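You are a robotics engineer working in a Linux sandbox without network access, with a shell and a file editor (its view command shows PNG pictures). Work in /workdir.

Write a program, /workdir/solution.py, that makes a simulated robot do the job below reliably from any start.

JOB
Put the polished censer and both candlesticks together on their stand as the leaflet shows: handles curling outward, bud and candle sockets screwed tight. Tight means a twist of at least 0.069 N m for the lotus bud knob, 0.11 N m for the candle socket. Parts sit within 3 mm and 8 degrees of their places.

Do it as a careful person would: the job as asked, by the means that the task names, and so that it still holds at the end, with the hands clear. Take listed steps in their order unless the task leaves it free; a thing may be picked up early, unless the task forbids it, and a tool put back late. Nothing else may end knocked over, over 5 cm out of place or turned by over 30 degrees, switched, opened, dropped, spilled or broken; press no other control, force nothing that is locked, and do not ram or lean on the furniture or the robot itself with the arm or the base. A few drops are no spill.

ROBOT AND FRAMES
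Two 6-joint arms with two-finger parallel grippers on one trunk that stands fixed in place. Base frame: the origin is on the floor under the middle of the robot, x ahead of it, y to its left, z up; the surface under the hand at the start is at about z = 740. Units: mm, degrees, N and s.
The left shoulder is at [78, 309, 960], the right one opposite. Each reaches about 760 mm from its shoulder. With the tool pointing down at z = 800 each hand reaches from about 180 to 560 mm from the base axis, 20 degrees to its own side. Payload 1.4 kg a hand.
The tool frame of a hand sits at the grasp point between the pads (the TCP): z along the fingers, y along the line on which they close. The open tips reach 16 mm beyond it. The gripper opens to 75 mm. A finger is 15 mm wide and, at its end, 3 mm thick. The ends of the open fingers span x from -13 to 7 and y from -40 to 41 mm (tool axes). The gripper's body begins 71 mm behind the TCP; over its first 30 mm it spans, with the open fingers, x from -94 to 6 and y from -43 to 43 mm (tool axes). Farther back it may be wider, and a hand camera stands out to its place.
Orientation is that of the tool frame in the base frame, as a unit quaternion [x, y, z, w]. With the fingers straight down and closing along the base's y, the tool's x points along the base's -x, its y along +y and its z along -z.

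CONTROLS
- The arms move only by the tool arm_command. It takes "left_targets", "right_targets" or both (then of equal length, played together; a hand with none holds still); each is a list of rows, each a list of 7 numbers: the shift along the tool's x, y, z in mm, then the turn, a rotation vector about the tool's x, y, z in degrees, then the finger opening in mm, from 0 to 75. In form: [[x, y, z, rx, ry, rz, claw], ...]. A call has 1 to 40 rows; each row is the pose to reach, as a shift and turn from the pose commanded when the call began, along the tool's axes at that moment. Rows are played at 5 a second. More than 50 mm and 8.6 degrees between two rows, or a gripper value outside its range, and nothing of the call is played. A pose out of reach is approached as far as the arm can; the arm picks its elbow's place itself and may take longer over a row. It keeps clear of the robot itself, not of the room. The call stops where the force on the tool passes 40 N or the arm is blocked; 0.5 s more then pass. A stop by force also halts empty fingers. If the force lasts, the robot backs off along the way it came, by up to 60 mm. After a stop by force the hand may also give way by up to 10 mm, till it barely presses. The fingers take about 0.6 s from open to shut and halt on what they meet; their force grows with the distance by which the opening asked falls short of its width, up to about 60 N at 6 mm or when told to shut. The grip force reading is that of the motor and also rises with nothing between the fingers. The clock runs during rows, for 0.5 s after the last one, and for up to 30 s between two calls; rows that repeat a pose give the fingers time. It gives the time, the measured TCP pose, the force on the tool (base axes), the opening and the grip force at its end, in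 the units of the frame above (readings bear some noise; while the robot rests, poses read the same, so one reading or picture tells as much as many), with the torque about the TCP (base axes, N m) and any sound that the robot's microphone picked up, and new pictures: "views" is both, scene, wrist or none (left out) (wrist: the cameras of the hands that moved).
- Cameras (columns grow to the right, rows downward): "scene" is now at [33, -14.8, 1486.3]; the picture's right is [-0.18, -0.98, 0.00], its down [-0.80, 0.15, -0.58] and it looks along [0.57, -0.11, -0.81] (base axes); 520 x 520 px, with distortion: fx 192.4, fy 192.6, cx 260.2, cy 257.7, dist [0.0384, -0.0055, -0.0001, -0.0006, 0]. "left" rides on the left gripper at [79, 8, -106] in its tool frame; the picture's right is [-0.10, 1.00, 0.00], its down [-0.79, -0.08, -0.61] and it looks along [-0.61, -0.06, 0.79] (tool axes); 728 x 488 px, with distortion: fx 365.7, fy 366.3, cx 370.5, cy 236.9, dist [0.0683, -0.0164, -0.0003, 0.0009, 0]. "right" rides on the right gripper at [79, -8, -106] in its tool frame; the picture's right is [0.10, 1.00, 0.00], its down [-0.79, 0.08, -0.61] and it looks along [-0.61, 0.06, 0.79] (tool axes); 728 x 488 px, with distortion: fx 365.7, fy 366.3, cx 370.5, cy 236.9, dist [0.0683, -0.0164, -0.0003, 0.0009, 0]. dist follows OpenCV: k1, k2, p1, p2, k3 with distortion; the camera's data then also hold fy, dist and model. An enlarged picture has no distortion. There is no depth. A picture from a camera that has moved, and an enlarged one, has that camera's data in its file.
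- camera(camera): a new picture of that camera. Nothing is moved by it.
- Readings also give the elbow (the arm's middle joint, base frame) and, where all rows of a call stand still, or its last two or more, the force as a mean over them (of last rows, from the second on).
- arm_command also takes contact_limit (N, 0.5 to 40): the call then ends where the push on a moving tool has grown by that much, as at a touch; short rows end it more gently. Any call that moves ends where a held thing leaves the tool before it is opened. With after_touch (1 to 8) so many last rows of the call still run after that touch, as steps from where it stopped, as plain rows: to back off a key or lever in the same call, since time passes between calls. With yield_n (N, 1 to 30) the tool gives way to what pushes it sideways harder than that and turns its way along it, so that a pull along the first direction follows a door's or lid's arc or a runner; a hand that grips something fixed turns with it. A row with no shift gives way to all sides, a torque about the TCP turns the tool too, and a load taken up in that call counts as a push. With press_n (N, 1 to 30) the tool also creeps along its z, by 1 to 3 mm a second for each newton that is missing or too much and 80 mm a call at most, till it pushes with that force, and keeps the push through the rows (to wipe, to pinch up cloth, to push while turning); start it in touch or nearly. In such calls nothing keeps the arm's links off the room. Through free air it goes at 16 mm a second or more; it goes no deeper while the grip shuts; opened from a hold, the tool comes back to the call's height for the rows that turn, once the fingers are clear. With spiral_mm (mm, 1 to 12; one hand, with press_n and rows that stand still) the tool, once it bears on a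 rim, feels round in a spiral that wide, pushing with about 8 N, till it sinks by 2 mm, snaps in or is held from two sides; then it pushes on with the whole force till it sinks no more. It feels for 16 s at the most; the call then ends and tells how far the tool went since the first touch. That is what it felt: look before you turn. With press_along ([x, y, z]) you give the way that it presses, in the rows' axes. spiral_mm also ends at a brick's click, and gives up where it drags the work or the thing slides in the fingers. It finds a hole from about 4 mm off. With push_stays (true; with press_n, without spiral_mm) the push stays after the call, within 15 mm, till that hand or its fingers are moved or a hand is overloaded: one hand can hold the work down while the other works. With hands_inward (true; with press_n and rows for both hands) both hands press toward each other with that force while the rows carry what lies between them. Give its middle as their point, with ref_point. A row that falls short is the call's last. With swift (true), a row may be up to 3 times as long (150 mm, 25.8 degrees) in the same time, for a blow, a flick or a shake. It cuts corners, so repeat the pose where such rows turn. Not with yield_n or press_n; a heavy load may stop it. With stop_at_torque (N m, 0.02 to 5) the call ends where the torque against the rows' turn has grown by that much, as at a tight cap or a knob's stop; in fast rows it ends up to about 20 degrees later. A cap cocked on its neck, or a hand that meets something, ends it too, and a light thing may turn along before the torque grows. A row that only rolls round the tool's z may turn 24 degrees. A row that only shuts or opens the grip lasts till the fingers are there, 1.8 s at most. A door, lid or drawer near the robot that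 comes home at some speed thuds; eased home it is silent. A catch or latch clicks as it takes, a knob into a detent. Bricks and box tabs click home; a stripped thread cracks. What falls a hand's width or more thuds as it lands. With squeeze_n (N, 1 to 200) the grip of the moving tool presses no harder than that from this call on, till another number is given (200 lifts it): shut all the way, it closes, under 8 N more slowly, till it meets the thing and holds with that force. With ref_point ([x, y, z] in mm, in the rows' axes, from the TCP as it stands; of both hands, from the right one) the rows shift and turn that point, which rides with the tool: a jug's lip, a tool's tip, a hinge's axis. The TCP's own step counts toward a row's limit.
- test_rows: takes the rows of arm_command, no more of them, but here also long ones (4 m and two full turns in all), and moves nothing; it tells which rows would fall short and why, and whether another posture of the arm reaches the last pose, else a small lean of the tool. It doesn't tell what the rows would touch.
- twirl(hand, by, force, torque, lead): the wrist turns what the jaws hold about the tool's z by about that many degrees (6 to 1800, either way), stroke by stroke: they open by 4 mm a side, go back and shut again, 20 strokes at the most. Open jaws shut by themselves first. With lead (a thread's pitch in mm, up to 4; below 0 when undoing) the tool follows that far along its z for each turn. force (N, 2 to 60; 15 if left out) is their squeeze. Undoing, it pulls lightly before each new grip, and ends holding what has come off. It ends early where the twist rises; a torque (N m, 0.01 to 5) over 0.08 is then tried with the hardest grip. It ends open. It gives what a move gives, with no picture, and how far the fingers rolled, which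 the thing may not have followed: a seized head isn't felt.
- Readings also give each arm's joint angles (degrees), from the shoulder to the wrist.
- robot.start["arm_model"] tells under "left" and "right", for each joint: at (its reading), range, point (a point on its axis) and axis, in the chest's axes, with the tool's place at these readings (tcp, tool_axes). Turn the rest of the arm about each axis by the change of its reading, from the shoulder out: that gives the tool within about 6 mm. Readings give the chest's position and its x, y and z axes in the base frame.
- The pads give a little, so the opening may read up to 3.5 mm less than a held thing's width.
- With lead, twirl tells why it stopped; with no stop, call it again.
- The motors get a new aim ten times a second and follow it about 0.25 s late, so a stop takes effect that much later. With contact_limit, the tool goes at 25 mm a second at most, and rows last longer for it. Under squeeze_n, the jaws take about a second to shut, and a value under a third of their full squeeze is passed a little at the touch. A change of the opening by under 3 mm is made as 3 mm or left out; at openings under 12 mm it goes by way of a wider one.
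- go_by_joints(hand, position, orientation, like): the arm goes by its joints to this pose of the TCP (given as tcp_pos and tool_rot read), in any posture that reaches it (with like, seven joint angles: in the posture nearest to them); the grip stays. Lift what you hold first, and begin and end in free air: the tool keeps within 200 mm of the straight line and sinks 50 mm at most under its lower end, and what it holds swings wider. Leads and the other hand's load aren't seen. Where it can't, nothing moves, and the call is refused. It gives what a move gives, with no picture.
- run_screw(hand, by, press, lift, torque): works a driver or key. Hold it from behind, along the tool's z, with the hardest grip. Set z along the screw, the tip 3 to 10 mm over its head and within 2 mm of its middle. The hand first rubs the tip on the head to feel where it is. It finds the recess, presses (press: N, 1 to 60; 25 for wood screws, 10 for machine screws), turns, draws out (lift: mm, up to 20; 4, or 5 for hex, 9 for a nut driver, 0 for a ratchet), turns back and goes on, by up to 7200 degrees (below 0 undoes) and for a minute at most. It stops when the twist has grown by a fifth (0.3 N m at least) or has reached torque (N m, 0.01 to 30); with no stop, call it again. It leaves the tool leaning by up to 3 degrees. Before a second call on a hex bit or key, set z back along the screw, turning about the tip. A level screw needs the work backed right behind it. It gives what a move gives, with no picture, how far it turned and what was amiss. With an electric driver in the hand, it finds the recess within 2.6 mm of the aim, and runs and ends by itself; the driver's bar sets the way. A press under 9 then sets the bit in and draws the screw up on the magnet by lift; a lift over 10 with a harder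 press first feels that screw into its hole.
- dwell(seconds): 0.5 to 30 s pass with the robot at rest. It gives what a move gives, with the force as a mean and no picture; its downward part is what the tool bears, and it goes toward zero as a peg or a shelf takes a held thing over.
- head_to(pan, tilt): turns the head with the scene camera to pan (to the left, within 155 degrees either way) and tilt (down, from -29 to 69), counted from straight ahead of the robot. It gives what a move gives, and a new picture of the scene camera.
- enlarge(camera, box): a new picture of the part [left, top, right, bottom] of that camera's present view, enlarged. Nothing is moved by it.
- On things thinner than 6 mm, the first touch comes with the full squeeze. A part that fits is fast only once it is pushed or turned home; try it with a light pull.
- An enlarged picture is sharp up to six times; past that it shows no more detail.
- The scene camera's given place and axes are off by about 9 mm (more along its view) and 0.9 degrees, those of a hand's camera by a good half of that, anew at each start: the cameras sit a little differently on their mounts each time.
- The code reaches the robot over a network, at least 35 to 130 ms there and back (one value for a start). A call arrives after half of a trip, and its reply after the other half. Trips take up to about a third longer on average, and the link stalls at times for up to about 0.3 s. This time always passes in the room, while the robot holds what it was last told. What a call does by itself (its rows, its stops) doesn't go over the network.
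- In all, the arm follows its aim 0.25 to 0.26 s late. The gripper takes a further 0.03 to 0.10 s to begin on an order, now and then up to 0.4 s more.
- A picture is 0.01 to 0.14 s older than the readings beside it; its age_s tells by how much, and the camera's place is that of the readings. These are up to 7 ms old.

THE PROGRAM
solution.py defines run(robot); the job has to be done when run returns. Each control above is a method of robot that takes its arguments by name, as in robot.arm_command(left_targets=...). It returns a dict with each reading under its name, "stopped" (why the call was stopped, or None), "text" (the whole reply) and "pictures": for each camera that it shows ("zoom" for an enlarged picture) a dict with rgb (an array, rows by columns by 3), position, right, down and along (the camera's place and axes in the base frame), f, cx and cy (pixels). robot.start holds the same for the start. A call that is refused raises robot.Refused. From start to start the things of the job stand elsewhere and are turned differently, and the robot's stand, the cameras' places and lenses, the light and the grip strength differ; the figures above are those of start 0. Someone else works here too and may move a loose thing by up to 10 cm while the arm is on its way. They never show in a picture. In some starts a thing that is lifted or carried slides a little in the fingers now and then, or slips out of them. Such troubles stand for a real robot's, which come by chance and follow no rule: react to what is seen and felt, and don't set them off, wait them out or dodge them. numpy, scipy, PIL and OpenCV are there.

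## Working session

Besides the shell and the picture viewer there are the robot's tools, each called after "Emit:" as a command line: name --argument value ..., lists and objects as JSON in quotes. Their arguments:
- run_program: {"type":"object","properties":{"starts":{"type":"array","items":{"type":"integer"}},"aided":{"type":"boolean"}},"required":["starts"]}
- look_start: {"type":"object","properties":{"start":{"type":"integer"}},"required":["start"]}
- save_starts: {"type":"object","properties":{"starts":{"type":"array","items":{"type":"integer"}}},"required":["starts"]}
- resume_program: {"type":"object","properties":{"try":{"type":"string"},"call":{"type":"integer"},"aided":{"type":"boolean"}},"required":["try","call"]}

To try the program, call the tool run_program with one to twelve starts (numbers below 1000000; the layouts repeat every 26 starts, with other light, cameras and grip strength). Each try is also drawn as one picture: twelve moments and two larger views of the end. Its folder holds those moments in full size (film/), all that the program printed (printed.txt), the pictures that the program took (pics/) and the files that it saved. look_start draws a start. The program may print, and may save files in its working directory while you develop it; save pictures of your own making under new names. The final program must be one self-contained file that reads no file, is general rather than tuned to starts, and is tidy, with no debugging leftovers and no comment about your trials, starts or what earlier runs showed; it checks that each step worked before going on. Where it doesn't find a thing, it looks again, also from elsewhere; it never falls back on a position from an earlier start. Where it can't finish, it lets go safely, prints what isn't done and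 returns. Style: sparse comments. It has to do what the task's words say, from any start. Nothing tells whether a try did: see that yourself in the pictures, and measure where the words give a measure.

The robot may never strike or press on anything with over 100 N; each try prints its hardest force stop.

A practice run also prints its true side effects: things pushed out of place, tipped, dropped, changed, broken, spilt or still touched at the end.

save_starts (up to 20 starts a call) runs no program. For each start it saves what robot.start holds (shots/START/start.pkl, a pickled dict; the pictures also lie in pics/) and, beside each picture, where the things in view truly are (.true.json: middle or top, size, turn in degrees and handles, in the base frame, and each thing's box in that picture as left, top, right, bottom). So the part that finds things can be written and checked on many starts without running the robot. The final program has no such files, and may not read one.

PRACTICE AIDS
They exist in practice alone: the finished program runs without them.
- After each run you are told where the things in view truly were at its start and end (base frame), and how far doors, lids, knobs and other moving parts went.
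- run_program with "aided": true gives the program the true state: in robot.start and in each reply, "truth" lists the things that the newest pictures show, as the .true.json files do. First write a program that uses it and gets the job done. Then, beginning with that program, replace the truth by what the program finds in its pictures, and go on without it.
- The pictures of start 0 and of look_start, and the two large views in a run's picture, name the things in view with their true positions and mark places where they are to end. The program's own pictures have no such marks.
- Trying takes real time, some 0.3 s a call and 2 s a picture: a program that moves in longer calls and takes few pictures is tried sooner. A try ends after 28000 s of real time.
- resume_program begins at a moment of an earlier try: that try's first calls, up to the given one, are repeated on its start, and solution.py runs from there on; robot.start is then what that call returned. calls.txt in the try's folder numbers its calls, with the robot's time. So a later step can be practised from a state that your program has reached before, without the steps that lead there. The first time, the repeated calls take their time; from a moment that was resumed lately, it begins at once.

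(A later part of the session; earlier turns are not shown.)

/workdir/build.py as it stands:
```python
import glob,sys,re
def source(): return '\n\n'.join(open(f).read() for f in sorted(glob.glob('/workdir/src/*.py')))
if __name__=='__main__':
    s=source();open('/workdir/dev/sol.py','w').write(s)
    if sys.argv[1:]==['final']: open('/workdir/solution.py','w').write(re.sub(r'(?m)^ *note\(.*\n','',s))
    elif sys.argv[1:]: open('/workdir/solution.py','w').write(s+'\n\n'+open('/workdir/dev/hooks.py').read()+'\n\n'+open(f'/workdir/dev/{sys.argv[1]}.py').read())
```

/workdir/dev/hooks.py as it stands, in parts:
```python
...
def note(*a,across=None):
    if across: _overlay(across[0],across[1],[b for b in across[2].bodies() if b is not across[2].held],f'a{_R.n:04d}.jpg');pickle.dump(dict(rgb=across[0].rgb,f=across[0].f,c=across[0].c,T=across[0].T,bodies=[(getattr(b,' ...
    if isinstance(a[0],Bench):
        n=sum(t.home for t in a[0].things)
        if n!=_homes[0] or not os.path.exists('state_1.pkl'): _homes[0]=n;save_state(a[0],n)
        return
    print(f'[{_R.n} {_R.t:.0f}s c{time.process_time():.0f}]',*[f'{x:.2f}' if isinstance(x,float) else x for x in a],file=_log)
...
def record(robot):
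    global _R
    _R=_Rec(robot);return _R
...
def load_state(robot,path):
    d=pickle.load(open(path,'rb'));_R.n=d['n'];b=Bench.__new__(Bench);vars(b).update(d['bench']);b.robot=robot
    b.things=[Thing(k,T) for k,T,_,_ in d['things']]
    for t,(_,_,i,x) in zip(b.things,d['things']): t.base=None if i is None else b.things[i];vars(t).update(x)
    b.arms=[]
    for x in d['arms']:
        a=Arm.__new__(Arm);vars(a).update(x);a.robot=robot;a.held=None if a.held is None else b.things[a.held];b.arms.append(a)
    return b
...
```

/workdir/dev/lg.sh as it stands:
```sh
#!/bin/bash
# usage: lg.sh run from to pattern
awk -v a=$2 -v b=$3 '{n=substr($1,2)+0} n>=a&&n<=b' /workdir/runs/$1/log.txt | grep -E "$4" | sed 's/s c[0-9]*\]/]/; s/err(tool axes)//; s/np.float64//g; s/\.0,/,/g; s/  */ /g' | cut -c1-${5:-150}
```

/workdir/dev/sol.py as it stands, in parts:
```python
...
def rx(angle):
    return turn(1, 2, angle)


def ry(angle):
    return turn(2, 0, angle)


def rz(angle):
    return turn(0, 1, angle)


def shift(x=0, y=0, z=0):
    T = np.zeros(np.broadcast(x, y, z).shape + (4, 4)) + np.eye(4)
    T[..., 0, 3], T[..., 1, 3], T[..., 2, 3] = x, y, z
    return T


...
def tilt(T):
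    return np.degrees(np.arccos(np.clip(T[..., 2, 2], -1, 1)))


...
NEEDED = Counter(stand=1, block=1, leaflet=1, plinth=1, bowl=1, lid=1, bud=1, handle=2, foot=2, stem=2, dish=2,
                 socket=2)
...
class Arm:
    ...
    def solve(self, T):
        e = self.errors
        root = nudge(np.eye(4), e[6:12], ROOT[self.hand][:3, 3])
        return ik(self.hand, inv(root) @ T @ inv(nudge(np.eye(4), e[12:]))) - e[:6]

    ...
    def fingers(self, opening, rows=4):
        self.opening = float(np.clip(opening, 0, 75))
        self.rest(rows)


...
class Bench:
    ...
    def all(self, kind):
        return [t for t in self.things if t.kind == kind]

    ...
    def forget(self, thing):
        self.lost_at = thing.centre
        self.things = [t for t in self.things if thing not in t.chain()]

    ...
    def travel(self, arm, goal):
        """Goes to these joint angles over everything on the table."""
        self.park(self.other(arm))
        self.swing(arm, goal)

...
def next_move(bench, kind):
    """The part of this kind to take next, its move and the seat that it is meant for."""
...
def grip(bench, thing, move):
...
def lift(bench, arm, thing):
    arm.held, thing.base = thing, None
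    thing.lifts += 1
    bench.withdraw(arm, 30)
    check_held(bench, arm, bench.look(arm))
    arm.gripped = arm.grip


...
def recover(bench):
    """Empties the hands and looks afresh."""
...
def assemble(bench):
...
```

```bash
cd /workdir; grep -h "STATE [56]" runs/056_start35/log.txt; cat > dev/x9.py <<'E'
def run(robot):
    robot=record(robot)
    B=load_state(robot,'/workdir/runs/056_start35/state_5.pkl')
    global unfinished
    _u=unfinished
    for cycle in range(2):
        t,m,s=next_move(B,'handle');arm=m.arm
        grip(B,t,m);lift(B,arm,t)
        spot=[(470,470),(480,250)][cycle]
        T=shift(*spot,800)@rz([20,-30][cycle])@rx([35,-35][cycle])@ry(150)
        B.travel(arm,arm.solve(T));arm.held=None;arm.fingers(40);B.forget(t)
        recover(B);note('DROPPED',[(h.centre,tilt(h.T)) for h in B.all('handle')])
        unfinished=lambda b:['handle']*(sum(h.home for h in b.all('handle'))<cycle+1)
        keep=[h for h in B.all('handle') if h.base and not h.home]
        for h in keep: h.kind='spare';h.shape=h.shape
        NEEDED['handle']=2-len(keep)
        assemble(B)
        NEEDED['handle']=2
        for h in keep: h.kind='handle'
E
sed -i 's/for h in keep: h.kind=.spare.;h.shape=h.shape/for h in keep: h.kind="spare";SHAPES["spare"]=h.shape;STEPS_=0/' dev/x9.py; python build.py x9
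```

```text
[295 506s c31] STATE 5
[335 563s c35] STATE 6
[380 632s c37] STATE 6
```

Emit:
resume_program --try "056_start35" --call 295

```text
start 35: the program ran to its end; ended at 1141 s after 515 calls; force stops 1, the hardest at 40 N; side effects: none; picture: runs/059_start35/film.png
truly, at the start (base frame, mm): altar stand middle [406.0, 67.0, 752.0], turned -80.0 degrees; censer plinth middle [584.0, 145.0, 751.0], turned 170.0 degrees; censer bowl middle [325.0, -369.0, 774.0], turned 82.0 degrees; censer lid middle [417.0, -223.0, 758.0], turned -113.0 degrees; censer handle middle [549.0, 364.0, 779.0], turned -1.0 degrees; candlestick foot middle [309.0, 386.0, 794.0], turned -98.0 degrees; candlestick stem middle [408.0, 423.0, 767.0], turned 60.0 degrees; wax dish middle [407.0, 345.0, 746.0], turned -121.0 degrees; censer handle middle [548.0, 308.0, 779.0], turned -1.0 degrees; candlestick foot middle [508.0, -302.0, 794.0], turned -130.0 degrees; candlestick stem middle [681.0, -210.0, 767.0], turned -177.0 degrees; wax dish middle [585.0, -142.0, 746.0], turned -176.0 degrees; lotus bud knob middle [570.0, 62.0, 750.0], turned 43.0 degrees; candle socket middle [288.0, 169.0, 751.0], turned 17.0 degrees; candle socket middle [273.0, -95.0, 751.0], turned -135.0 degrees; handle block middle [539.0, 336.0, 751.0], turned -91.0 degrees
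truly, at the end (base frame, mm): altar stand middle [406.0, 67.0, 752.0], turned -80.0 degrees; censer plinth middle [406.0, 67.0, 769.0], turned 99.0 degrees; censer bowl middle [406.0, 67.0, 807.0], turned 98.0 degrees; censer lid middle [406.0, 67.0, 854.0], turned 90.0 degrees; censer handle middle [398.0, 120.0, 843.0], turned 99.0 degrees; candlestick foot middle [309.0, 386.0, 794.0], turned -98.0 degrees; candlestick stem middle [408.0, 423.0, 767.0], turned 60.0 degrees; wax dish middle [407.0, 345.0, 746.0], turned -121.0 degrees; censer handle middle [414.0, 14.0, 843.0], turned -82.0 degrees; candlestick foot middle [508.0, -302.0, 794.0], turned -130.0 degrees; candlestick stem middle [681.0, -210.0, 767.0], turned -177.0 degrees; wax dish middle [585.0, -142.0, 746.0], turned -176.0 degrees; lotus bud knob middle [406.0, 67.0, 879.0], turned -142.0 degrees; candle socket middle [288.0, 169.0, 751.0], turned 17.0 degrees; candle socket middle [273.0, -95.0, 751.0], turned -135.0 degrees
the handle is not where it was
the handle has left the fingers
the left arm stopped in row 2 (left hand): the force on the tool passed its limit at 40 N (the readings are from after the stop); the commanded pose is now the measured one
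the handle has left the fingers
no handle is within reach
no handle is within reach
```

```bash
cd /workdir; dev/lg.sh 059_start35 0 900 "aslant|bring|TROUBLE|DROP|picked|set down|TEXT|fits|seated|entry|shove|across" 170 | cut -c1-140 | head -90
```

```text
[304 520] picked handle [ 0.33 0.32 1.85 0.03 -0.01 0.78] 5.50 6
[306 521] fits 47.31 0.56 [-0.7 -0.1 -0.3 0.1 -0.4 0. ] 67.72 0.62 [-0.3 0. -1.5 0. 0.2 0.3]
[322 535] aslant handle 0.77 0.88 0.74 0.86 90.00 91.79 0.96
[322 535] DROPPED [(array([552.19, 384.42, 778.4 ]), (7.294645231227028e-06)), (array([444.35, 500.36, 743.2 ]), (90.00000012356232))]
[322 535] bring handle left 54.20 [444.35 500.36 743.2 ] True
[327 543] aslant handle 0.57 0.86 0.43 0.74 90.00 81.51 2.21
[327 543] aslant handle 0.28 0.52 0.27 0.62 90.00 95.29 5.64
[327 543] TROUBLE the handle is not where it was []
[340 551] bring handle left 54.35 [444.34 501.03 743.2 ] True
[349 563] picked handle [ 0.98 -0.66 1.38 0.01 -0.07 0.23] 13.40 14
[351 565] fits -30.75 0.24 [-1.4 -0.2 -0.2 0.1 1. 0.6] -0.96 0.30 [-1.7 0.3 -3.4 0.4 -0.7 -0.2]
[351 565] TROUBLE the handle has left the fingers []
[356 570] fits -33.13 0.24 [-1.4 -0.2 -0.2 0.1 1. 0.5] -4.04 0.29 [-1.6 0.3 -3.5 0.3 -0.7 -0.3]
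[359 574] fits -55.44 0.20 [-1.4 -0.1 -0.2 -0. 1. 0.1] -24.14 0.26 [-1.6 0.4 -3.3 0.1 -0.5 -0.8]
[363 580] set down [-2.24 -1.5 -0.67 -0.34 0.58 0.04] 0 0 0.44 [418.7 500.05 743.2 ]
[377 589] bring handle left 53.55 [391.03 508.26 743.2 ] True
[387 603] picked handle [0.14 0.1 0.07 0.05 0.24 0.01] 14.50 14
[389 605] fits 136.39 0.53 [-0.6 -0.5 0.2 0.5 0.1 0.3] 145.22 0.54 [-0.7 -0.6 0.3 1.1 0.1 0.4]
[392 609] fits 175.34 0.60 [-0.2 -0.2 0.2 0.4 -0.3 0.2] 184.51 0.61 [-0.4 -0.3 0.7 0.8 -0.3 0.3]
[394 613] set down [-3.05 -0.34 -1.66 -0.32 0.9 0.32] 0 0 43.29 [425.73 510.17 743.2 ]
[397 617] bring handle left 37.66 [416.76 539.35 743.2 ] True
[407 633] TROUBLE the left arm stopped in row 2 (left hand): the force on the tool passed its limit at 40 N (the readings are from after the
[423 644] shove handle left [446.6 503.32 761.06] [407. 542.92 761.06] 10.00
[443 670] bring handle left 37.70 [397.85 558.27 743.2 ] True
[452 683] picked handle [ 0.45 -2.34 1.89 -0.67 0.14 -0.34] 12.80 14
[454 684] fits -21.65 0.21 [ 0. -0. 0. 0. 0. 0.2] -21.04 0.21 [-0.1 -0. 0.2 0.1 0. 0.3]
[454 684] TROUBLE the handle has left the fingers []
[459 689] fits -27.28 0.18 [-0.3 0. -0.1 0. -0.1 0.1] -27.03 0.18 [-0.5 -0. 0.1 0.1 -0.1 0.1]
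[463 701] fits -33.28 0.16 [-0. 0.2 -0. -0.1 -0. 0.1] 97.95 0.67 [ 3.5 0.5 2.5 -0.6 0.1 1.6]
[467 708] across 0.30 0.66 0.63 873 [-0. -2.2 0.4] [-0.3 0.8 0.1] d [ 0.2 1.2 -1. -0.6 -0.6 0.2]
[471 716] across 0.33 0.61 0.57 1015 [ 0.3 -1.9 -0.9] [-0.7 0.5 0.8] d [ 0.5 0.1 0.5 -0.8 -0.2 -0.2]
[473 718] across 0.30 0.53 0.54 1014 [ 0.3 -1.8 -0.7] [-1.7 0.5 1.1] d [ 0.4 -0.3 0.1 -0.2 -0.1 0.1]
[477 722] across 0.32 0.46 0.57 939 [ 0.3 -1.7 -0.6] [-0.7 0.5 0.8] d [-0.6 0.4 -0.2 -0.2 0. 0.2]
[483 728] across 0.32 0.58 0.53 985 [ 0.3 -1.6 -0.3] [-1.6 0.3 0.9] d [ 1.2 0.2 -0.5 0.1 -0. 0.1]
[486 731] across 0.32 0.54 0.52 979 [ 0.3 -1.4 -0.4] [-1.6 0.2 0.8] d [-0.2 0. 0. -0.1 0. 0.1]
[488 734] entry [ 0.14 -1.79 -0.85 -0.29 0.05 -0.29]
[489 734] across 0.32 0.57 0.57 850 [ 0.3 -1.3 -0. ] [-0.2 -0.3 -0.3] d [-1.8 0.7 -0.1 0. 0.1 0.1]
[489 734] entry [ 2.03 -2.18 -0.92 -0.32 -0.07 -0.21]
[492 737] fits 95.77 0.66 [ 0.2 0.1 -0.1 -0.2 0.2 0.3] 96.66 0.66 [ 0.1 0.2 -0. -0.1 0.1 0.5]
[496 744] across 0.27 0.67 0.63 860 [-0.5 -1.6 -0.1] [-0.2 0.8 -0.2] d [ 0.3 1.2 -1. -0.9 -0.4 0.3]
[500 753] across 0.33 0.72 0.54 1068 [ 0.6 -1.3 -0.2] [-0.5 0.5 0.4] d [ 0.5 0. 0.5 -0.3 -0.2 -0.2]
[502 755] across 0.35 0.61 0.52 1054 [ 0.5 -1.4 -0.2] [-0.5 0.5 0.3] d [-1. -0.4 0.8 -0.3 0.1 -0.1]
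[508 761] across 0.30 0.63 0.51 1039 [ 0.6 -1.3 -0.2] [-0.7 0.8 0.5] d [ 0.4 -0. -0.1 -0.1 -0. -0. ]
[512 765] across 0.30 0.66 0.52 1030 [ 0.7 -1.3 -0.1] [-1.4 0.4 0.4] d [ 0.8 0.1 -0.5 -0.1 0. -0.2]
[516 769] across 0.32 0.63 0.54 1064 [ 0.7 -1.3 -0.2] [-1.4 0.3 0.4] d [ 0.1 0.1 -0.1 -0.2 0. -0. ]
[517 770] entry [-2.11 0.14 -4.92 0.22 1.31 -0.6 ]
[518 770] across 0.36 0.52 0.52 871 [ 0.7 -1.2 -0. ] [-0.6 -1. -0.4] d [-0.8 1.4 -0.7 0.3 -0.4 -0.2]
[518 770] entry [-1.16 -1.16 -5.69 -0.1 1.66 -0.8 ]
[521 775] seated [-1. -2.21 -0.53 -0.51 0.37 -0.39]
[538 796] bring handle right 22.54 [394.08 125.49 843.1 ] False
[549 815] picked handle [-0.02 0.53 0.99 -0.58 -0.13 0.52] 5.50 6
[551 817] fits 69.33 0.55 [ 0. -0.2 -0.1 0. 0.1 -0.2] 88.40 0.64 [-1.5 -0.2 -1.7 -0.1 0.2 -0.3]
[554 824] fits 12.63 0.35 [-0.5 0. -0.3 -0. -0.2 0.1] 53.41 0.50 [-1.1 0. -1.7 0. 0.1 0. ]
[558 830] across 0.54 0.69 0.69 604 [-1.1 -0.3 -0.3] [0.1 0.2 0.1] d [-0.2 0.1 0.2 -0.1 -0.1 0.4]
[562 838] across 0.49 0.80 0.64 646 [ 0.4 0.4 -0. ] [-0.1 -0. 0. ] d [-0.2 -0.3 0.1 0.7 1. -0.1]
[564 841] across 0.43 0.72 0.63 613 [ 0.6 0.3 -0.1] [-0.1 -0.1 0.1] d [-0.2 0.2 -0.1 0.1 -0.1 0.1]
[569 846] across 0.44 0.75 0.62 601 [0.7 0.1 0.1] [-0.1 -0.1 0.1] d [-0. -0.4 -0.1 0. -0.4 0.1]
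[574 851] across 0.45 0.71 0.61 585 [ 0.8 -0. 0.2] [-0. -0.1 0.1] d [-1. -0.6 -1. -0.1 0.3 0.1]
[586 864] across 0.44 0.78 0.62 622 [ 1. -0.3 0.5] [-0.1 -0.1 0.1] d [ 0.3 -0. 0.2 0.2 -0.8 0.2]
[590 870] entry [-0.65 -0.54 -4.78 -0.99 0.52 0.21]
[591 870] across 0.46 0.72 0.63 517 [ 1.2 -0.4 0.6] [-0. -0.1 0.1] d [ 0.5 0.6 0.5 -0. 0.2 -0.1]
[591 870] entry [ 0.02 -0.94 -4.24 -0.8 0.56 0.09]
[594 874] seated [-0.53 -0.57 -0.54 -0.26 0.19 -0.08]
[620 908] picked handle [-0.25 -0.13 0.75 -0.02 0.54 1.02] 5.50 6
[622 910] fits 64.68 0.63 [-0.1 -0.3 -0.2 0.3 -0.1 0.1] 79.95 0.68 [ 0.3 -0.3 -1.5 0.4 0.4 0.3]
[638 923] aslant handle 0.63 1.11 0.62 1.09 90.00 85.40 2.23
[638 923] DROPPED [(array([420.11, 30.8 , 843.1 ]), (0.00011307586519719852)), (array([454.47, 246.05, 743.2 ]), (89.99999995715064))]
[638 923] bring handle left 44.80 [454.47 246.05 743.2 ] True
[648 938] picked handle [ 0.27 -0.35 0.53 -0.2 -0.16 0.39] 14.30 14
[650 939] fits 112.98 0.63 [ 1.8 -0.1 0.2 0.1 0.4 0.6] 121.22 0.64 [ 2.3 0. -0.8 0.3 0.2 0.6]
[653 948] fits 98.21 0.59 [-0.1 0.1 -0.3 -0.1 0. 0.1] 97.73 0.59 [-0.1 0.1 -0.3 -0.2 0. 0.1]
[657 955] across 0.43 0.75 0.68 1013 [-0.1 -1.6 -0.1] [-0.3 0.5 0.2] d [-0.1 -0.9 -0.5 0.5 -0.4 1.5]
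[661 962] across 0.42 0.72 0.61 1013 [ 0.5 -1. -0.4] [-0.5 0.6 0.5] d [-0.3 -0. 0.4 0.7 -0.5 0.5]
[663 964] across 0.40 0.55 0.58 1003 [ 0.5 -1. -0.3] [-0.5 0.7 0.6] d [0.2 0.1 0.2 0.1 0.2 0.1]
[667 968] across 0.38 0.60 0.59 1007 [ 0.5 -0.9 -0. ] [-0.5 0.8 0.7] d [-0.1 0.1 0. 0.5 -0.2 0.1]
[676 978] across 0.38 0.61 0.61 1013 [ 0.6 -0.7 0. ] [-0.5 0.7 0.7] d [-0.4 -0.4 -0.5 0.3 0. 0.1]
[682 984] across 0.39 0.61 0.61 1015 [ 0.7 -0.6 0.2] [-0.5 0.8 0.7] d [-0.3 0. -0.1 -0.1 0.3 0.2]
[689 993] entry [-1.89 0.16 -5.01 0.46 0.71 0.06]
[690 993] across 0.38 0.64 0.59 937 [ 0.7 -0.4 0.4] [-0. 0.8 0.8] d [ 1.3 0.2 0.7 -0.1 0.3 0.1]
[690 993] entry [-0.6 0.56 -4.35 0.36 0.98 0.22]
[693 997] seated [-1.31 -2.01 0.53 -0.74 0.06 -0.5 ]
[698 1003] TROUBLE no handle is within reach []
[713 1021] TROUBLE no handle is within reach []
[724 1026] bring handle right 24.83 [413.62 128.71 843.1 ] False
[735 1046] picked handle [-0.15 -0.41 -0.53 -0.43 0.55 0.68] 5.50 6
[737 1048] fits 86.18 0.67 [-0.8 -0.1 -0.9 0.1 -0. -0.1] 90.31 0.68 [-0.6 -0.1 -1.2 0.1 -0. -0.1]
[740 1054] fits 44.73 0.64 [-0.5 0.1 -0.1 -0. -0.5 0.1] 44.13 0.64 [-0.3 0.1 -0.5 -0.1 -0.3 0.1]
[744 1059] across 0.38 0.65 0.48 746 [-1. -0.8 -0.7] [0.2 0.2 0.3] d [-1.4 0.6 -1.8 -0. 0.6 0.2]
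[748 1066] across 0.49 0.70 0.65 548 [-1. -0.2 -0.7] [ 0.1 -0.1 0.3] d [ 0.1 0.3 0.4 -0.5 0.3 0.1]
[750 1069] across 0.49 0.69 0.69 460 [-1.2 -0.2 -0.7] [-0. -0.1 0.1] d [-1. -1.4 1.4 -0.3 0.1 0.1]
```

```bash
cd /workdir; ls; wc -l src/*.py; cat build.py
```

```text
build.py
dev
mont.py
pics
runs
shots
solution.py
src
start0
v
    97 src/a_base.py
   230 src/b_shapes.py
   356 src/c_vision.py
   242 src/d_arm.py
   435 src/e_world.py
   345 src/f_plan.py
   259 src/g_job.py
   101 src/h_run.py
  2065 total
import glob,sys,re
def source(): return '\n\n'.join(open(f).read() for f in sorted(glob.glob('/workdir/src/*.py')))
if __name__=='__main__':
    s=source();open('/workdir/dev/sol.py','w').write(s)
    if sys.argv[1:]==['final']: open('/workdir/solution.py','w').write(re.sub(r'(?m)^ *note\(.*\n','',s))
    elif sys.argv[1:]: open('/workdir/solution.py','w').write(s+'\n\n'+open('/workdir/dev/hooks.py').read()+'\n\n'+open(f'/workdir/dev/{sys.argv[1]}.py').read())
```

```bash
cd /workdir; cat src/a_base.py src/b_shapes.py
```

```text
"""Assembles the brass censer set on its stand in the leaflet's order.

The scene camera maps the table; outlines of the known parts are fitted to the hand cameras' pictures,
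which calibrates the arms and guides each part to its seat. Units: mm, degrees.
"""
from collections import Counter, namedtuple
from contextlib import suppress
from copy import copy
from functools import cache
from itertools import product

import cv2
import numpy as np
from scipy.linalg import block_diag
from scipy.optimize import linear_sum_assignment
from scipy.spatial import cKDTree
from scipy.spatial.transform import Rotation

TABLE = 740.0
SIDE = {'left': 1, 'right': -1}
inv, norm = np.linalg.inv, np.linalg.norm


class Trouble(Exception):
    """A step did not work out as planned."""


# ---------------------------------------------------------------- poses

def turn(i, j, angle):
    a = np.radians(angle)
    T = np.zeros(np.shape(a) + (4, 4)) + np.eye(4)
    T[..., i, i] = T[..., j, j] = np.cos(a)
    T[..., j, i], T[..., i, j] = np.sin(a), -np.sin(a)
    return T


def rx(angle):
    return turn(1, 2, angle)


def ry(angle):
    return turn(2, 0, angle)


def rz(angle):
    return turn(0, 1, angle)


def shift(x=0, y=0, z=0):
    T = np.zeros(np.broadcast(x, y, z).shape + (4, 4)) + np.eye(4)
    T[..., 0, 3], T[..., 1, 3], T[..., 2, 3] = x, y, z
    return T


def pose(position, rotation):
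    T = shift(*position)
    T[:3, :3] = rotation.as_matrix()
    return T


def apply(T, X):
    return X @ np.swapaxes(T[..., :3, :3], -1, -2) + (T[..., None, :3, 3] if T.ndim > 2 else T[:3, 3])


def nudge(T, d, about=None):
    """T shifted by d[:3] and turned by the rotation vector d[3:] about a point, its own origin by default."""
    about = T[:3, 3] if about is None else about
    return pose(about + d[:3], Rotation.from_rotvec(d[3:], degrees=True)) @ shift(*-about) @ T


def between(A, B):
    """The nudge that takes A to B."""
    R = Rotation.from_matrix(B[..., :3, :3] @ np.swapaxes(A[..., :3, :3], -1, -2))
    return np.concatenate([(B - A)[..., :3, 3], R.as_rotvec(degrees=True)], -1)


def spread(sigma, axes=np.eye(4)):
    """Covariance of a nudge whose deviations are given along the axes of a pose."""
    A = block_diag(axes[:3, :3], axes[:3, :3]) * sigma
    return A @ A.T


def unit(v):
    return v / (norm(v, axis=-1, keepdims=True) + 1e-12)


def wrap(angle, period=360):
    return (angle + period / 2) % period - period / 2


def yaw(T):
    return np.degrees(np.arctan2(-T[..., 0, 1], T[..., 1, 1]))


def tilt(T):
    return np.degrees(np.arccos(np.clip(T[..., 2, 2], -1, 1)))
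# ---------------------------------------------------------------- shapes

def lathe(profile, x=0, y=0):
    n = 48 if max(r for r, _ in profile) > 13 else 28
    a = np.arange(n) * 2 * np.pi / n
    return np.array([np.c_[x + r * np.cos(a), y + r * np.sin(a), np.full(n, z)] for r, z in profile])


def boxes(rings):
    return np.array([[[x1, y0, z], [x1, y1, z], [x0, y1, z], [x0, y0, z]] for x0, x1, y0, y1, z in rings], float)


def slab(profile, x=0):
    return boxes([(x - a, x + a, -b, b, z) for a, b, z in profile])


def plate(profile, half):
    return boxes([(x0, x1, -half, half, z) for x0, x1, z in profile])


class Shape:
    """A solid made of lofts (stacks of rings); a loft that runs downward is a hole."""

    def __init__(self, lofts, colour='brass', steel=(), step=1.2, cell=.5, crease=33):
        self.solids = [L for L in lofts if L[-1, 0, 2] > L[0, 0, 2]]
        self.colour, self.cell = colour, cell
        self.corners = np.concatenate([L.reshape(-1, 3) for L in self.solids])
        self.lo, self.hi = self.corners.min(0), self.corners.max(0)
        self.mid = (self.lo + self.hi) / 2
        self.radius = norm(self.corners - self.mid, axis=1).max()
        self._sample_edges(lofts, steel, step, crease)
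        self._fill(lofts)
        self._sample_skin()

    def _sample_edges(self, lofts, steel, step, crease):
        rows, tinted = [], []
        for i, L in enumerate(lofts):
            hole, ahead = L[-1, 0, 2] < L[0, 0, 2], np.roll(L, -1, 1)
            faces = unit(np.cross(ahead[:-1] - L[1:], ahead[1:] - L[:-1]))
            up = np.zeros_like(faces[:1]) + [0, 0, 1]
            capped = np.concatenate([up if hole else -up, faces, up])
            rings = np.stack([L, ahead, capped[:-1], capped[1:]], 2).reshape(-1, 4, 3)
            seams = np.stack([L[:-1], L[1:], faces, np.roll(faces, 1, 1)], 2).reshape(-1, 4, 3)
            rows += [rings, seams]
            tinted += [not hole and i not in steel] * (len(rings) + len(seams))
        E = np.concatenate(rows)
        length = norm(E[:, 1] - E[:, 0], axis=1)
        n = np.maximum(1, np.round(length / step)).astype(int)
        i = np.repeat(np.arange(len(E)), n)
        t = (np.arange(len(i)) - np.repeat(np.cumsum(n) - n, n) + .5) / n[i]
        self.points = E[i, 0] + (E[i, 1] - E[i, 0]) * t[:, None]
        self.tangent, self.face_a, self.face_b = unit(E[i, 1] - E[i, 0]), E[i, 2], E[i, 3]
        self.length, self.tinted = (length / n)[i], np.array(tinted)[i]
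        self.sharp = (self.face_a * self.face_b).sum(1) < np.cos(np.radians(crease))

    def _fill(self, lofts):
        self.origin = self.lo - 2 * self.cell
        grid = np.zeros(np.ceil((self.hi - self.lo) / self.cell).astype(int)[::-1] + 5, np.uint8)
        for L in lofts:
            hole = L[-1, 0, 2] < L[0, 0, 2]
            L = L[::-1] if hole else L
            z, inset = L[:, 0, 2], (-1 if hole else .8) * self.cell
            for k, layer in enumerate(grid):
                h = self.origin[2] + k * self.cell
                if z[0] + inset <= h <= z[-1] - inset:
                    u = np.interp(h, z, np.arange(len(z)))
                    j = min(int(u), len(z) - 2)
                    ring = (L[j] + (L[j + 1] - L[j]) * (u - j) - self.origin)[:, :2] / self.cell
                    cv2.fillPoly(layer, [np.round(ring * 16).astype(np.int32)], int(not hole), shift=4)
        self.grid = np.array([cv2.erode(layer, np.ones((3, 3))) for layer in grid], bool)

    def _sample_skin(self):
        padded = np.pad(self.grid, 1)
        inner = np.logical_and.reduce([np.roll(padded, s, a) for s in (-1, 1) for a in range(3)])[1:-1, 1:-1, 1:-1]
        X = np.r_[self.points, np.argwhere(self.grid & ~inner)[:, ::-1] * self.cell + self.origin]
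        self.skin, self.rough = (X[np.unique(np.floor(X / d), axis=0, return_index=True)[1]]
                                 for d in (max(3, 2 * self.cell), 9))

    def around(self, X, radius):
        """The shape with only those of its edges that lie near a point."""
        part, near = copy(self), norm(self.points - X, axis=1) < radius
        for name in 'points', 'tangent', 'face_a', 'face_b', 'length', 'tinted', 'sharp':
            setattr(part, name, getattr(self, name)[near])
        return part

    def hides(self, T, X, eye):
        """Which of the points X the shape, standing at T, hides from the eye."""
        X = (X - T[:3, 3]) @ T[:3, :3]
        ray = (eye - T[:3, 3]) @ T[:3, :3] - X
        far = norm(ray, axis=1)
        ray = ray / far[:, None] + 1e-9
        a, b = (self.lo - X) / ray, (self.hi - X) / ray
        t0 = np.maximum(np.minimum(a, b).max(1), 2.4 * self.cell)
        t1 = np.minimum(np.maximum(a, b).min(1), far)
        hidden = t1 > t0
        t = t0[hidden, None] + (t1 - t0)[hidden, None] * np.linspace(0, 1, 48) ** 1.3
        at = (X[hidden, None] + ray[hidden, None] * t[..., None] - self.origin) / self.cell + .5
        at = np.clip(at.astype(np.int32), 0, np.array(self.grid.shape[::-1]) - 1)
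        hidden[hidden] = self.grid[at[..., 2], at[..., 1], at[..., 0]].any(1)
        return hidden


LEGS = [(x, y) for x in (-21, 21) for y in (-14, 14)]
EAR, PEG, RECESS, HOLES = 44, 12.3, 115, (-28, 28)
SHAPES = {
    'stand': Shape([slab([(155, 48, 0), (155, 48, 25)]), slab([(36.6, 26.6, 25), (36.6, 26.6, 19)])]
                   + [lathe([(26.7, 25), (26.7, 19)], x) for x in (-RECESS, RECESS)], 'wood', step=2.5, cell=1),
    'block': Shape([slab([(60, 35, 0), (60, 35, 22)])] + [slab([(3.4, 3.4, 22), (3.4, 3.4, 9)], x) for x in HOLES],
                   'wood', step=2, cell=1),
    'leaflet': Shape([boxes([(-211, 211, -91, -80, 0), (-211, 211, 91, 102, 266)])], 'paper', step=6, cell=3),
    'plinth': Shape([slab([(35, 25, 0), (36, 26, 1), (36, 26, 12), (35.4, 25.4, 12.7)]),
                     slab([(33, 24, 12.7), (33, 24, 22)])] + [lathe([(5.15, 22), (5.15, 15)], *p) for p in LEGS]),
    'bowl': Shape([lathe([(14.6, 17.9), (32.7, 28.8), (36.5, 37.8), (36.5, 43.6), (33.9, 51.9), (27.4, 58.1),
                          (27, 68.8)])]
                  + [lathe([(2, 0), (3.9, 1.4), (3.9, 10.6), (7, 21.5), (7, 24)], *p) for p in LEGS]
                  + [slab([(11.9, 7, 36.4), (11.9, 7, 52.7)], x) for x in (-EAR, EAR)]
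                  + [lathe([(23.9, 68.8), (23.9, 30)])]
                  + [slab([(3.4, 3.3, 52.7), (3.4, 3.3, 40)], x) for x in (-EAR, EAR)]),
    'lid': Shape([lathe([(21.5, 0), (23.4, 2), (23.4, 6.5)]),
                  lathe([(28, 6), (28, 15), (22, 22), (10, 27), (2.5, 27.7)]),
                  lathe([(2.5, 27.4), (2.5, 35.6), (1.5, 36.6)])], steel=[2]),
    'bud': Shape([lathe([(8.9, 0), (10.7, 4.2), (10.7, 15.3), (7.3, 23.3), (1.2, 31.6)]),
                  lathe([(2.8, 11), (2.8, 1), (3.8, 0)])], step=.8),
    'handle': Shape([slab([(2, 2, 0), (2.9, 2.9, 1.3), (2.9, 2.9, PEG)]),
                     plate([(-5.7, 10.7, PEG), (-3.9, 7.9, 36.5), (-3.5, 12.9, 42), (-1.6, 15.6, 45.1), (.3, 13.4, 48.2),
                            (1.9, 12.8, 50.8), (3.7, 13.5, 53.7), (5.1, 15.5, 56), (17.5, 17.7, 57.4)], 2.9),
                     plate([(19.2 - 6.4 * np.cos(a), 19.2 + 6.4 * np.cos(a), 50.8 + 6.4 * np.sin(a))
                            for a in np.linspace(-1.4, 1.4, 9)], 3.2)], step=.8, crease=21.5),
    'foot': Shape([lathe([(25, 0), (26, 1), (26, 15), (15, 21), (9, 28.5), (11, 33.3)]),
                   lathe([(3, 33.3), (3, 107.3), (1.8, 108.5)])], steel=[1]),
    'stem': Shape([lathe([(11.5, 0), (11.5, 4), (7, 8), (7.5, 13), (12, 21), (12, 34), (7.5, 42), (7, 47), (11.5, 51),
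                          (11.5, 55)]), lathe([(4.8, 55), (3.6, 54), (3.6, 0)])]),
    'dish': Shape([lathe([(22, 0), (28, 4), (28, 13)]), lathe([(26, 13), (26, 4), (20, 3.5)]),
                   lathe([(10, 3.5), (10, 10)]), lathe([(3.6, 10), (3.6, 0)])]),
    'socket': Shape([lathe([(9, 0), (11, 5), (11, 27), (12.5, 30)]), lathe([(8, 30), (8, 15)]),
                     lathe([(3.3, 11), (3.3, 1), (4.4, 0)])], step=.8),
}
NEEDED = Counter(stand=1, block=1, leaflet=1, plinth=1, bowl=1, lid=1, bud=1, handle=2, foot=2, stem=2, dish=2,
                 socket=2)
ROUND = {'lid', 'bud', 'foot', 'stem', 'dish', 'socket'}
SCREWED = {'bud', 'socket'}
ROLLING = {'bud', 'socket', 'stem'}
FALLEN = {'bud': [ry(90), ry(113)], 'socket': [ry(87), ry(180)], 'stem': [ry(90)], 'bowl': [rx(62), ry(47.5)],
          'handle': [rx(90), rx(-90), ry(68.5), ry(-94)], 'foot': [ry(104), ry(90)]}

# A finger's sections from its root to its tip: z, back x, front x, inner y, outer y.
FINGER = np.array([(-71, -94, 8, 2.5, 28), (-44, -58.9, 7.2, 2.5, 18.4), (-29.7, -42.2, 7.2, .7, 12.5),
                   (-13.1, -28.8, 6.8, 0, 6.2), (14, -9.1, 6.1, 0, 1.9), (16, -4.6, 3.8, 0, .7)])


def finger_loft(side, gap=0, grow=0):
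    rings = [[(front + grow, inner - grow, z), (front + grow, outer + grow, z),
              (back - grow, (outer if z > 0 else .7 * outer) + grow, z), (back - grow, inner - grow, z)][::side]
             for z, back, front, inner, outer in FINGER]
    L = (np.array(rings) + [0, gap / 2, 0]) * [1, side, 1]
    L[-1, :, 2] += grow
    return L


FINGER_SHAPES = {side: Shape([finger_loft(side, grow=.8)], None, step=4, cell=1) for side in (1, -1)}
PALM_SHAPE = Shape([slab([(55, 100, -110), (55, 100, -58)], -42)], None, step=20, cell=4)


class Body:
    """A shape at a pose. With a covariance, a fit may move it; it also follows its base."""

    def __init__(self, shape, T, cov=None, base=None):
        self.shape, self.T, self.cov, self.base = shape, T, cov, base
        self.score = self.seen = self.contrast = 0

    @property
    def centre(self):
        return apply(self.T, self.shape.mid)

    def chain(self):
        """The body and all that it rests on."""
        return [self] + (self.base.chain() if self.base else [])


class Thing(Body):
    def __init__(self, kind, T):
        super().__init__(SHAPES[kind], T)
        self.kind, self.home = kind, kind == 'stand'
        self.lifts, self.turned, self.twists = 0, 0, []

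    def sit(self, base, place):
        self.T, self.base, self.place = base.T @ place, base, place
        self.home = self.kind not in SCREWED and any(
            base.kind == STEPS[self.kind][0] and abs(T @ symmetries(self.kind) - place).max((1, 2)).min() < .01
            for T in STEPS[self.kind][1])


def symmetries(kind):
    return rz(np.arange(0, 360, 15 if kind in ROUND else 360 if kind == 'handle' else 180))


def resting(kind, T, height=TABLE):
    """T, raised or lowered till the shape stands on a level surface."""
    return shift(z=height - apply(T, SHAPES[kind].corners)[:, 2].min()) @ T


# The leaflet's steps: a part, what it goes on, its places there and how deep it sinks into them.
STEPS = {'plinth': ('stand', [shift(z=19)], 6), 'bowl': ('plinth', [shift(z=15)], 7), 'lid': ('bowl', [shift(z=62.8)], 6),
         'bud': ('lid', [shift(z=27.4)], 9.2), 'handle': ('bowl', [rz(a) @ shift(EAR, 0, 52.7 - PEG) for a in (0, 180)], PEG),
         'foot': ('stand', [shift(x, 0, 19) for x in (-RECESS, RECESS)], 6), 'stem': ('foot', [shift(z=33.3)], 75.2),
         'dish': ('foot', [shift(z=88.3)], 20.2), 'socket': ('foot', [shift(z=98.3)], 10.2)}


class Seat(namedtuple('Seat', 'base T depth')):
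    @property
    def pose(self):
        return self.base.T @ self.T


def occupant(things, seat):
    return next((t for t in things if t.base is seat.base and norm((t.T - seat.pose)[:3, 3]) < 7), None)


def open_seats(things, kind):
    """The seats that still lack their part, from right to left."""
    base_kind, places, depth = STEPS[kind]
    seats = [Seat(t, T, depth) for t in things if t.kind == base_kind and t.home for T in places]
    return sorted((s for s in seats if not getattr(occupant(things, s), 'home', False)), key=lambda s: s.pose[1, 3])


def handle_stations(things):
    """Every way in which a handle can stand in the block or in an ear of the bowl."""
    holes = {'block': [shift(x, 0, 22 - PEG) for x in HOLES], 'bowl': STEPS['handle'][1]}
    return [Seat(t, T @ rz(a), PEG) for t in things if t.kind == 'block' or t.home
            for T in holes.get(t.kind, ()) for a in range(0, 360, 90)]
```

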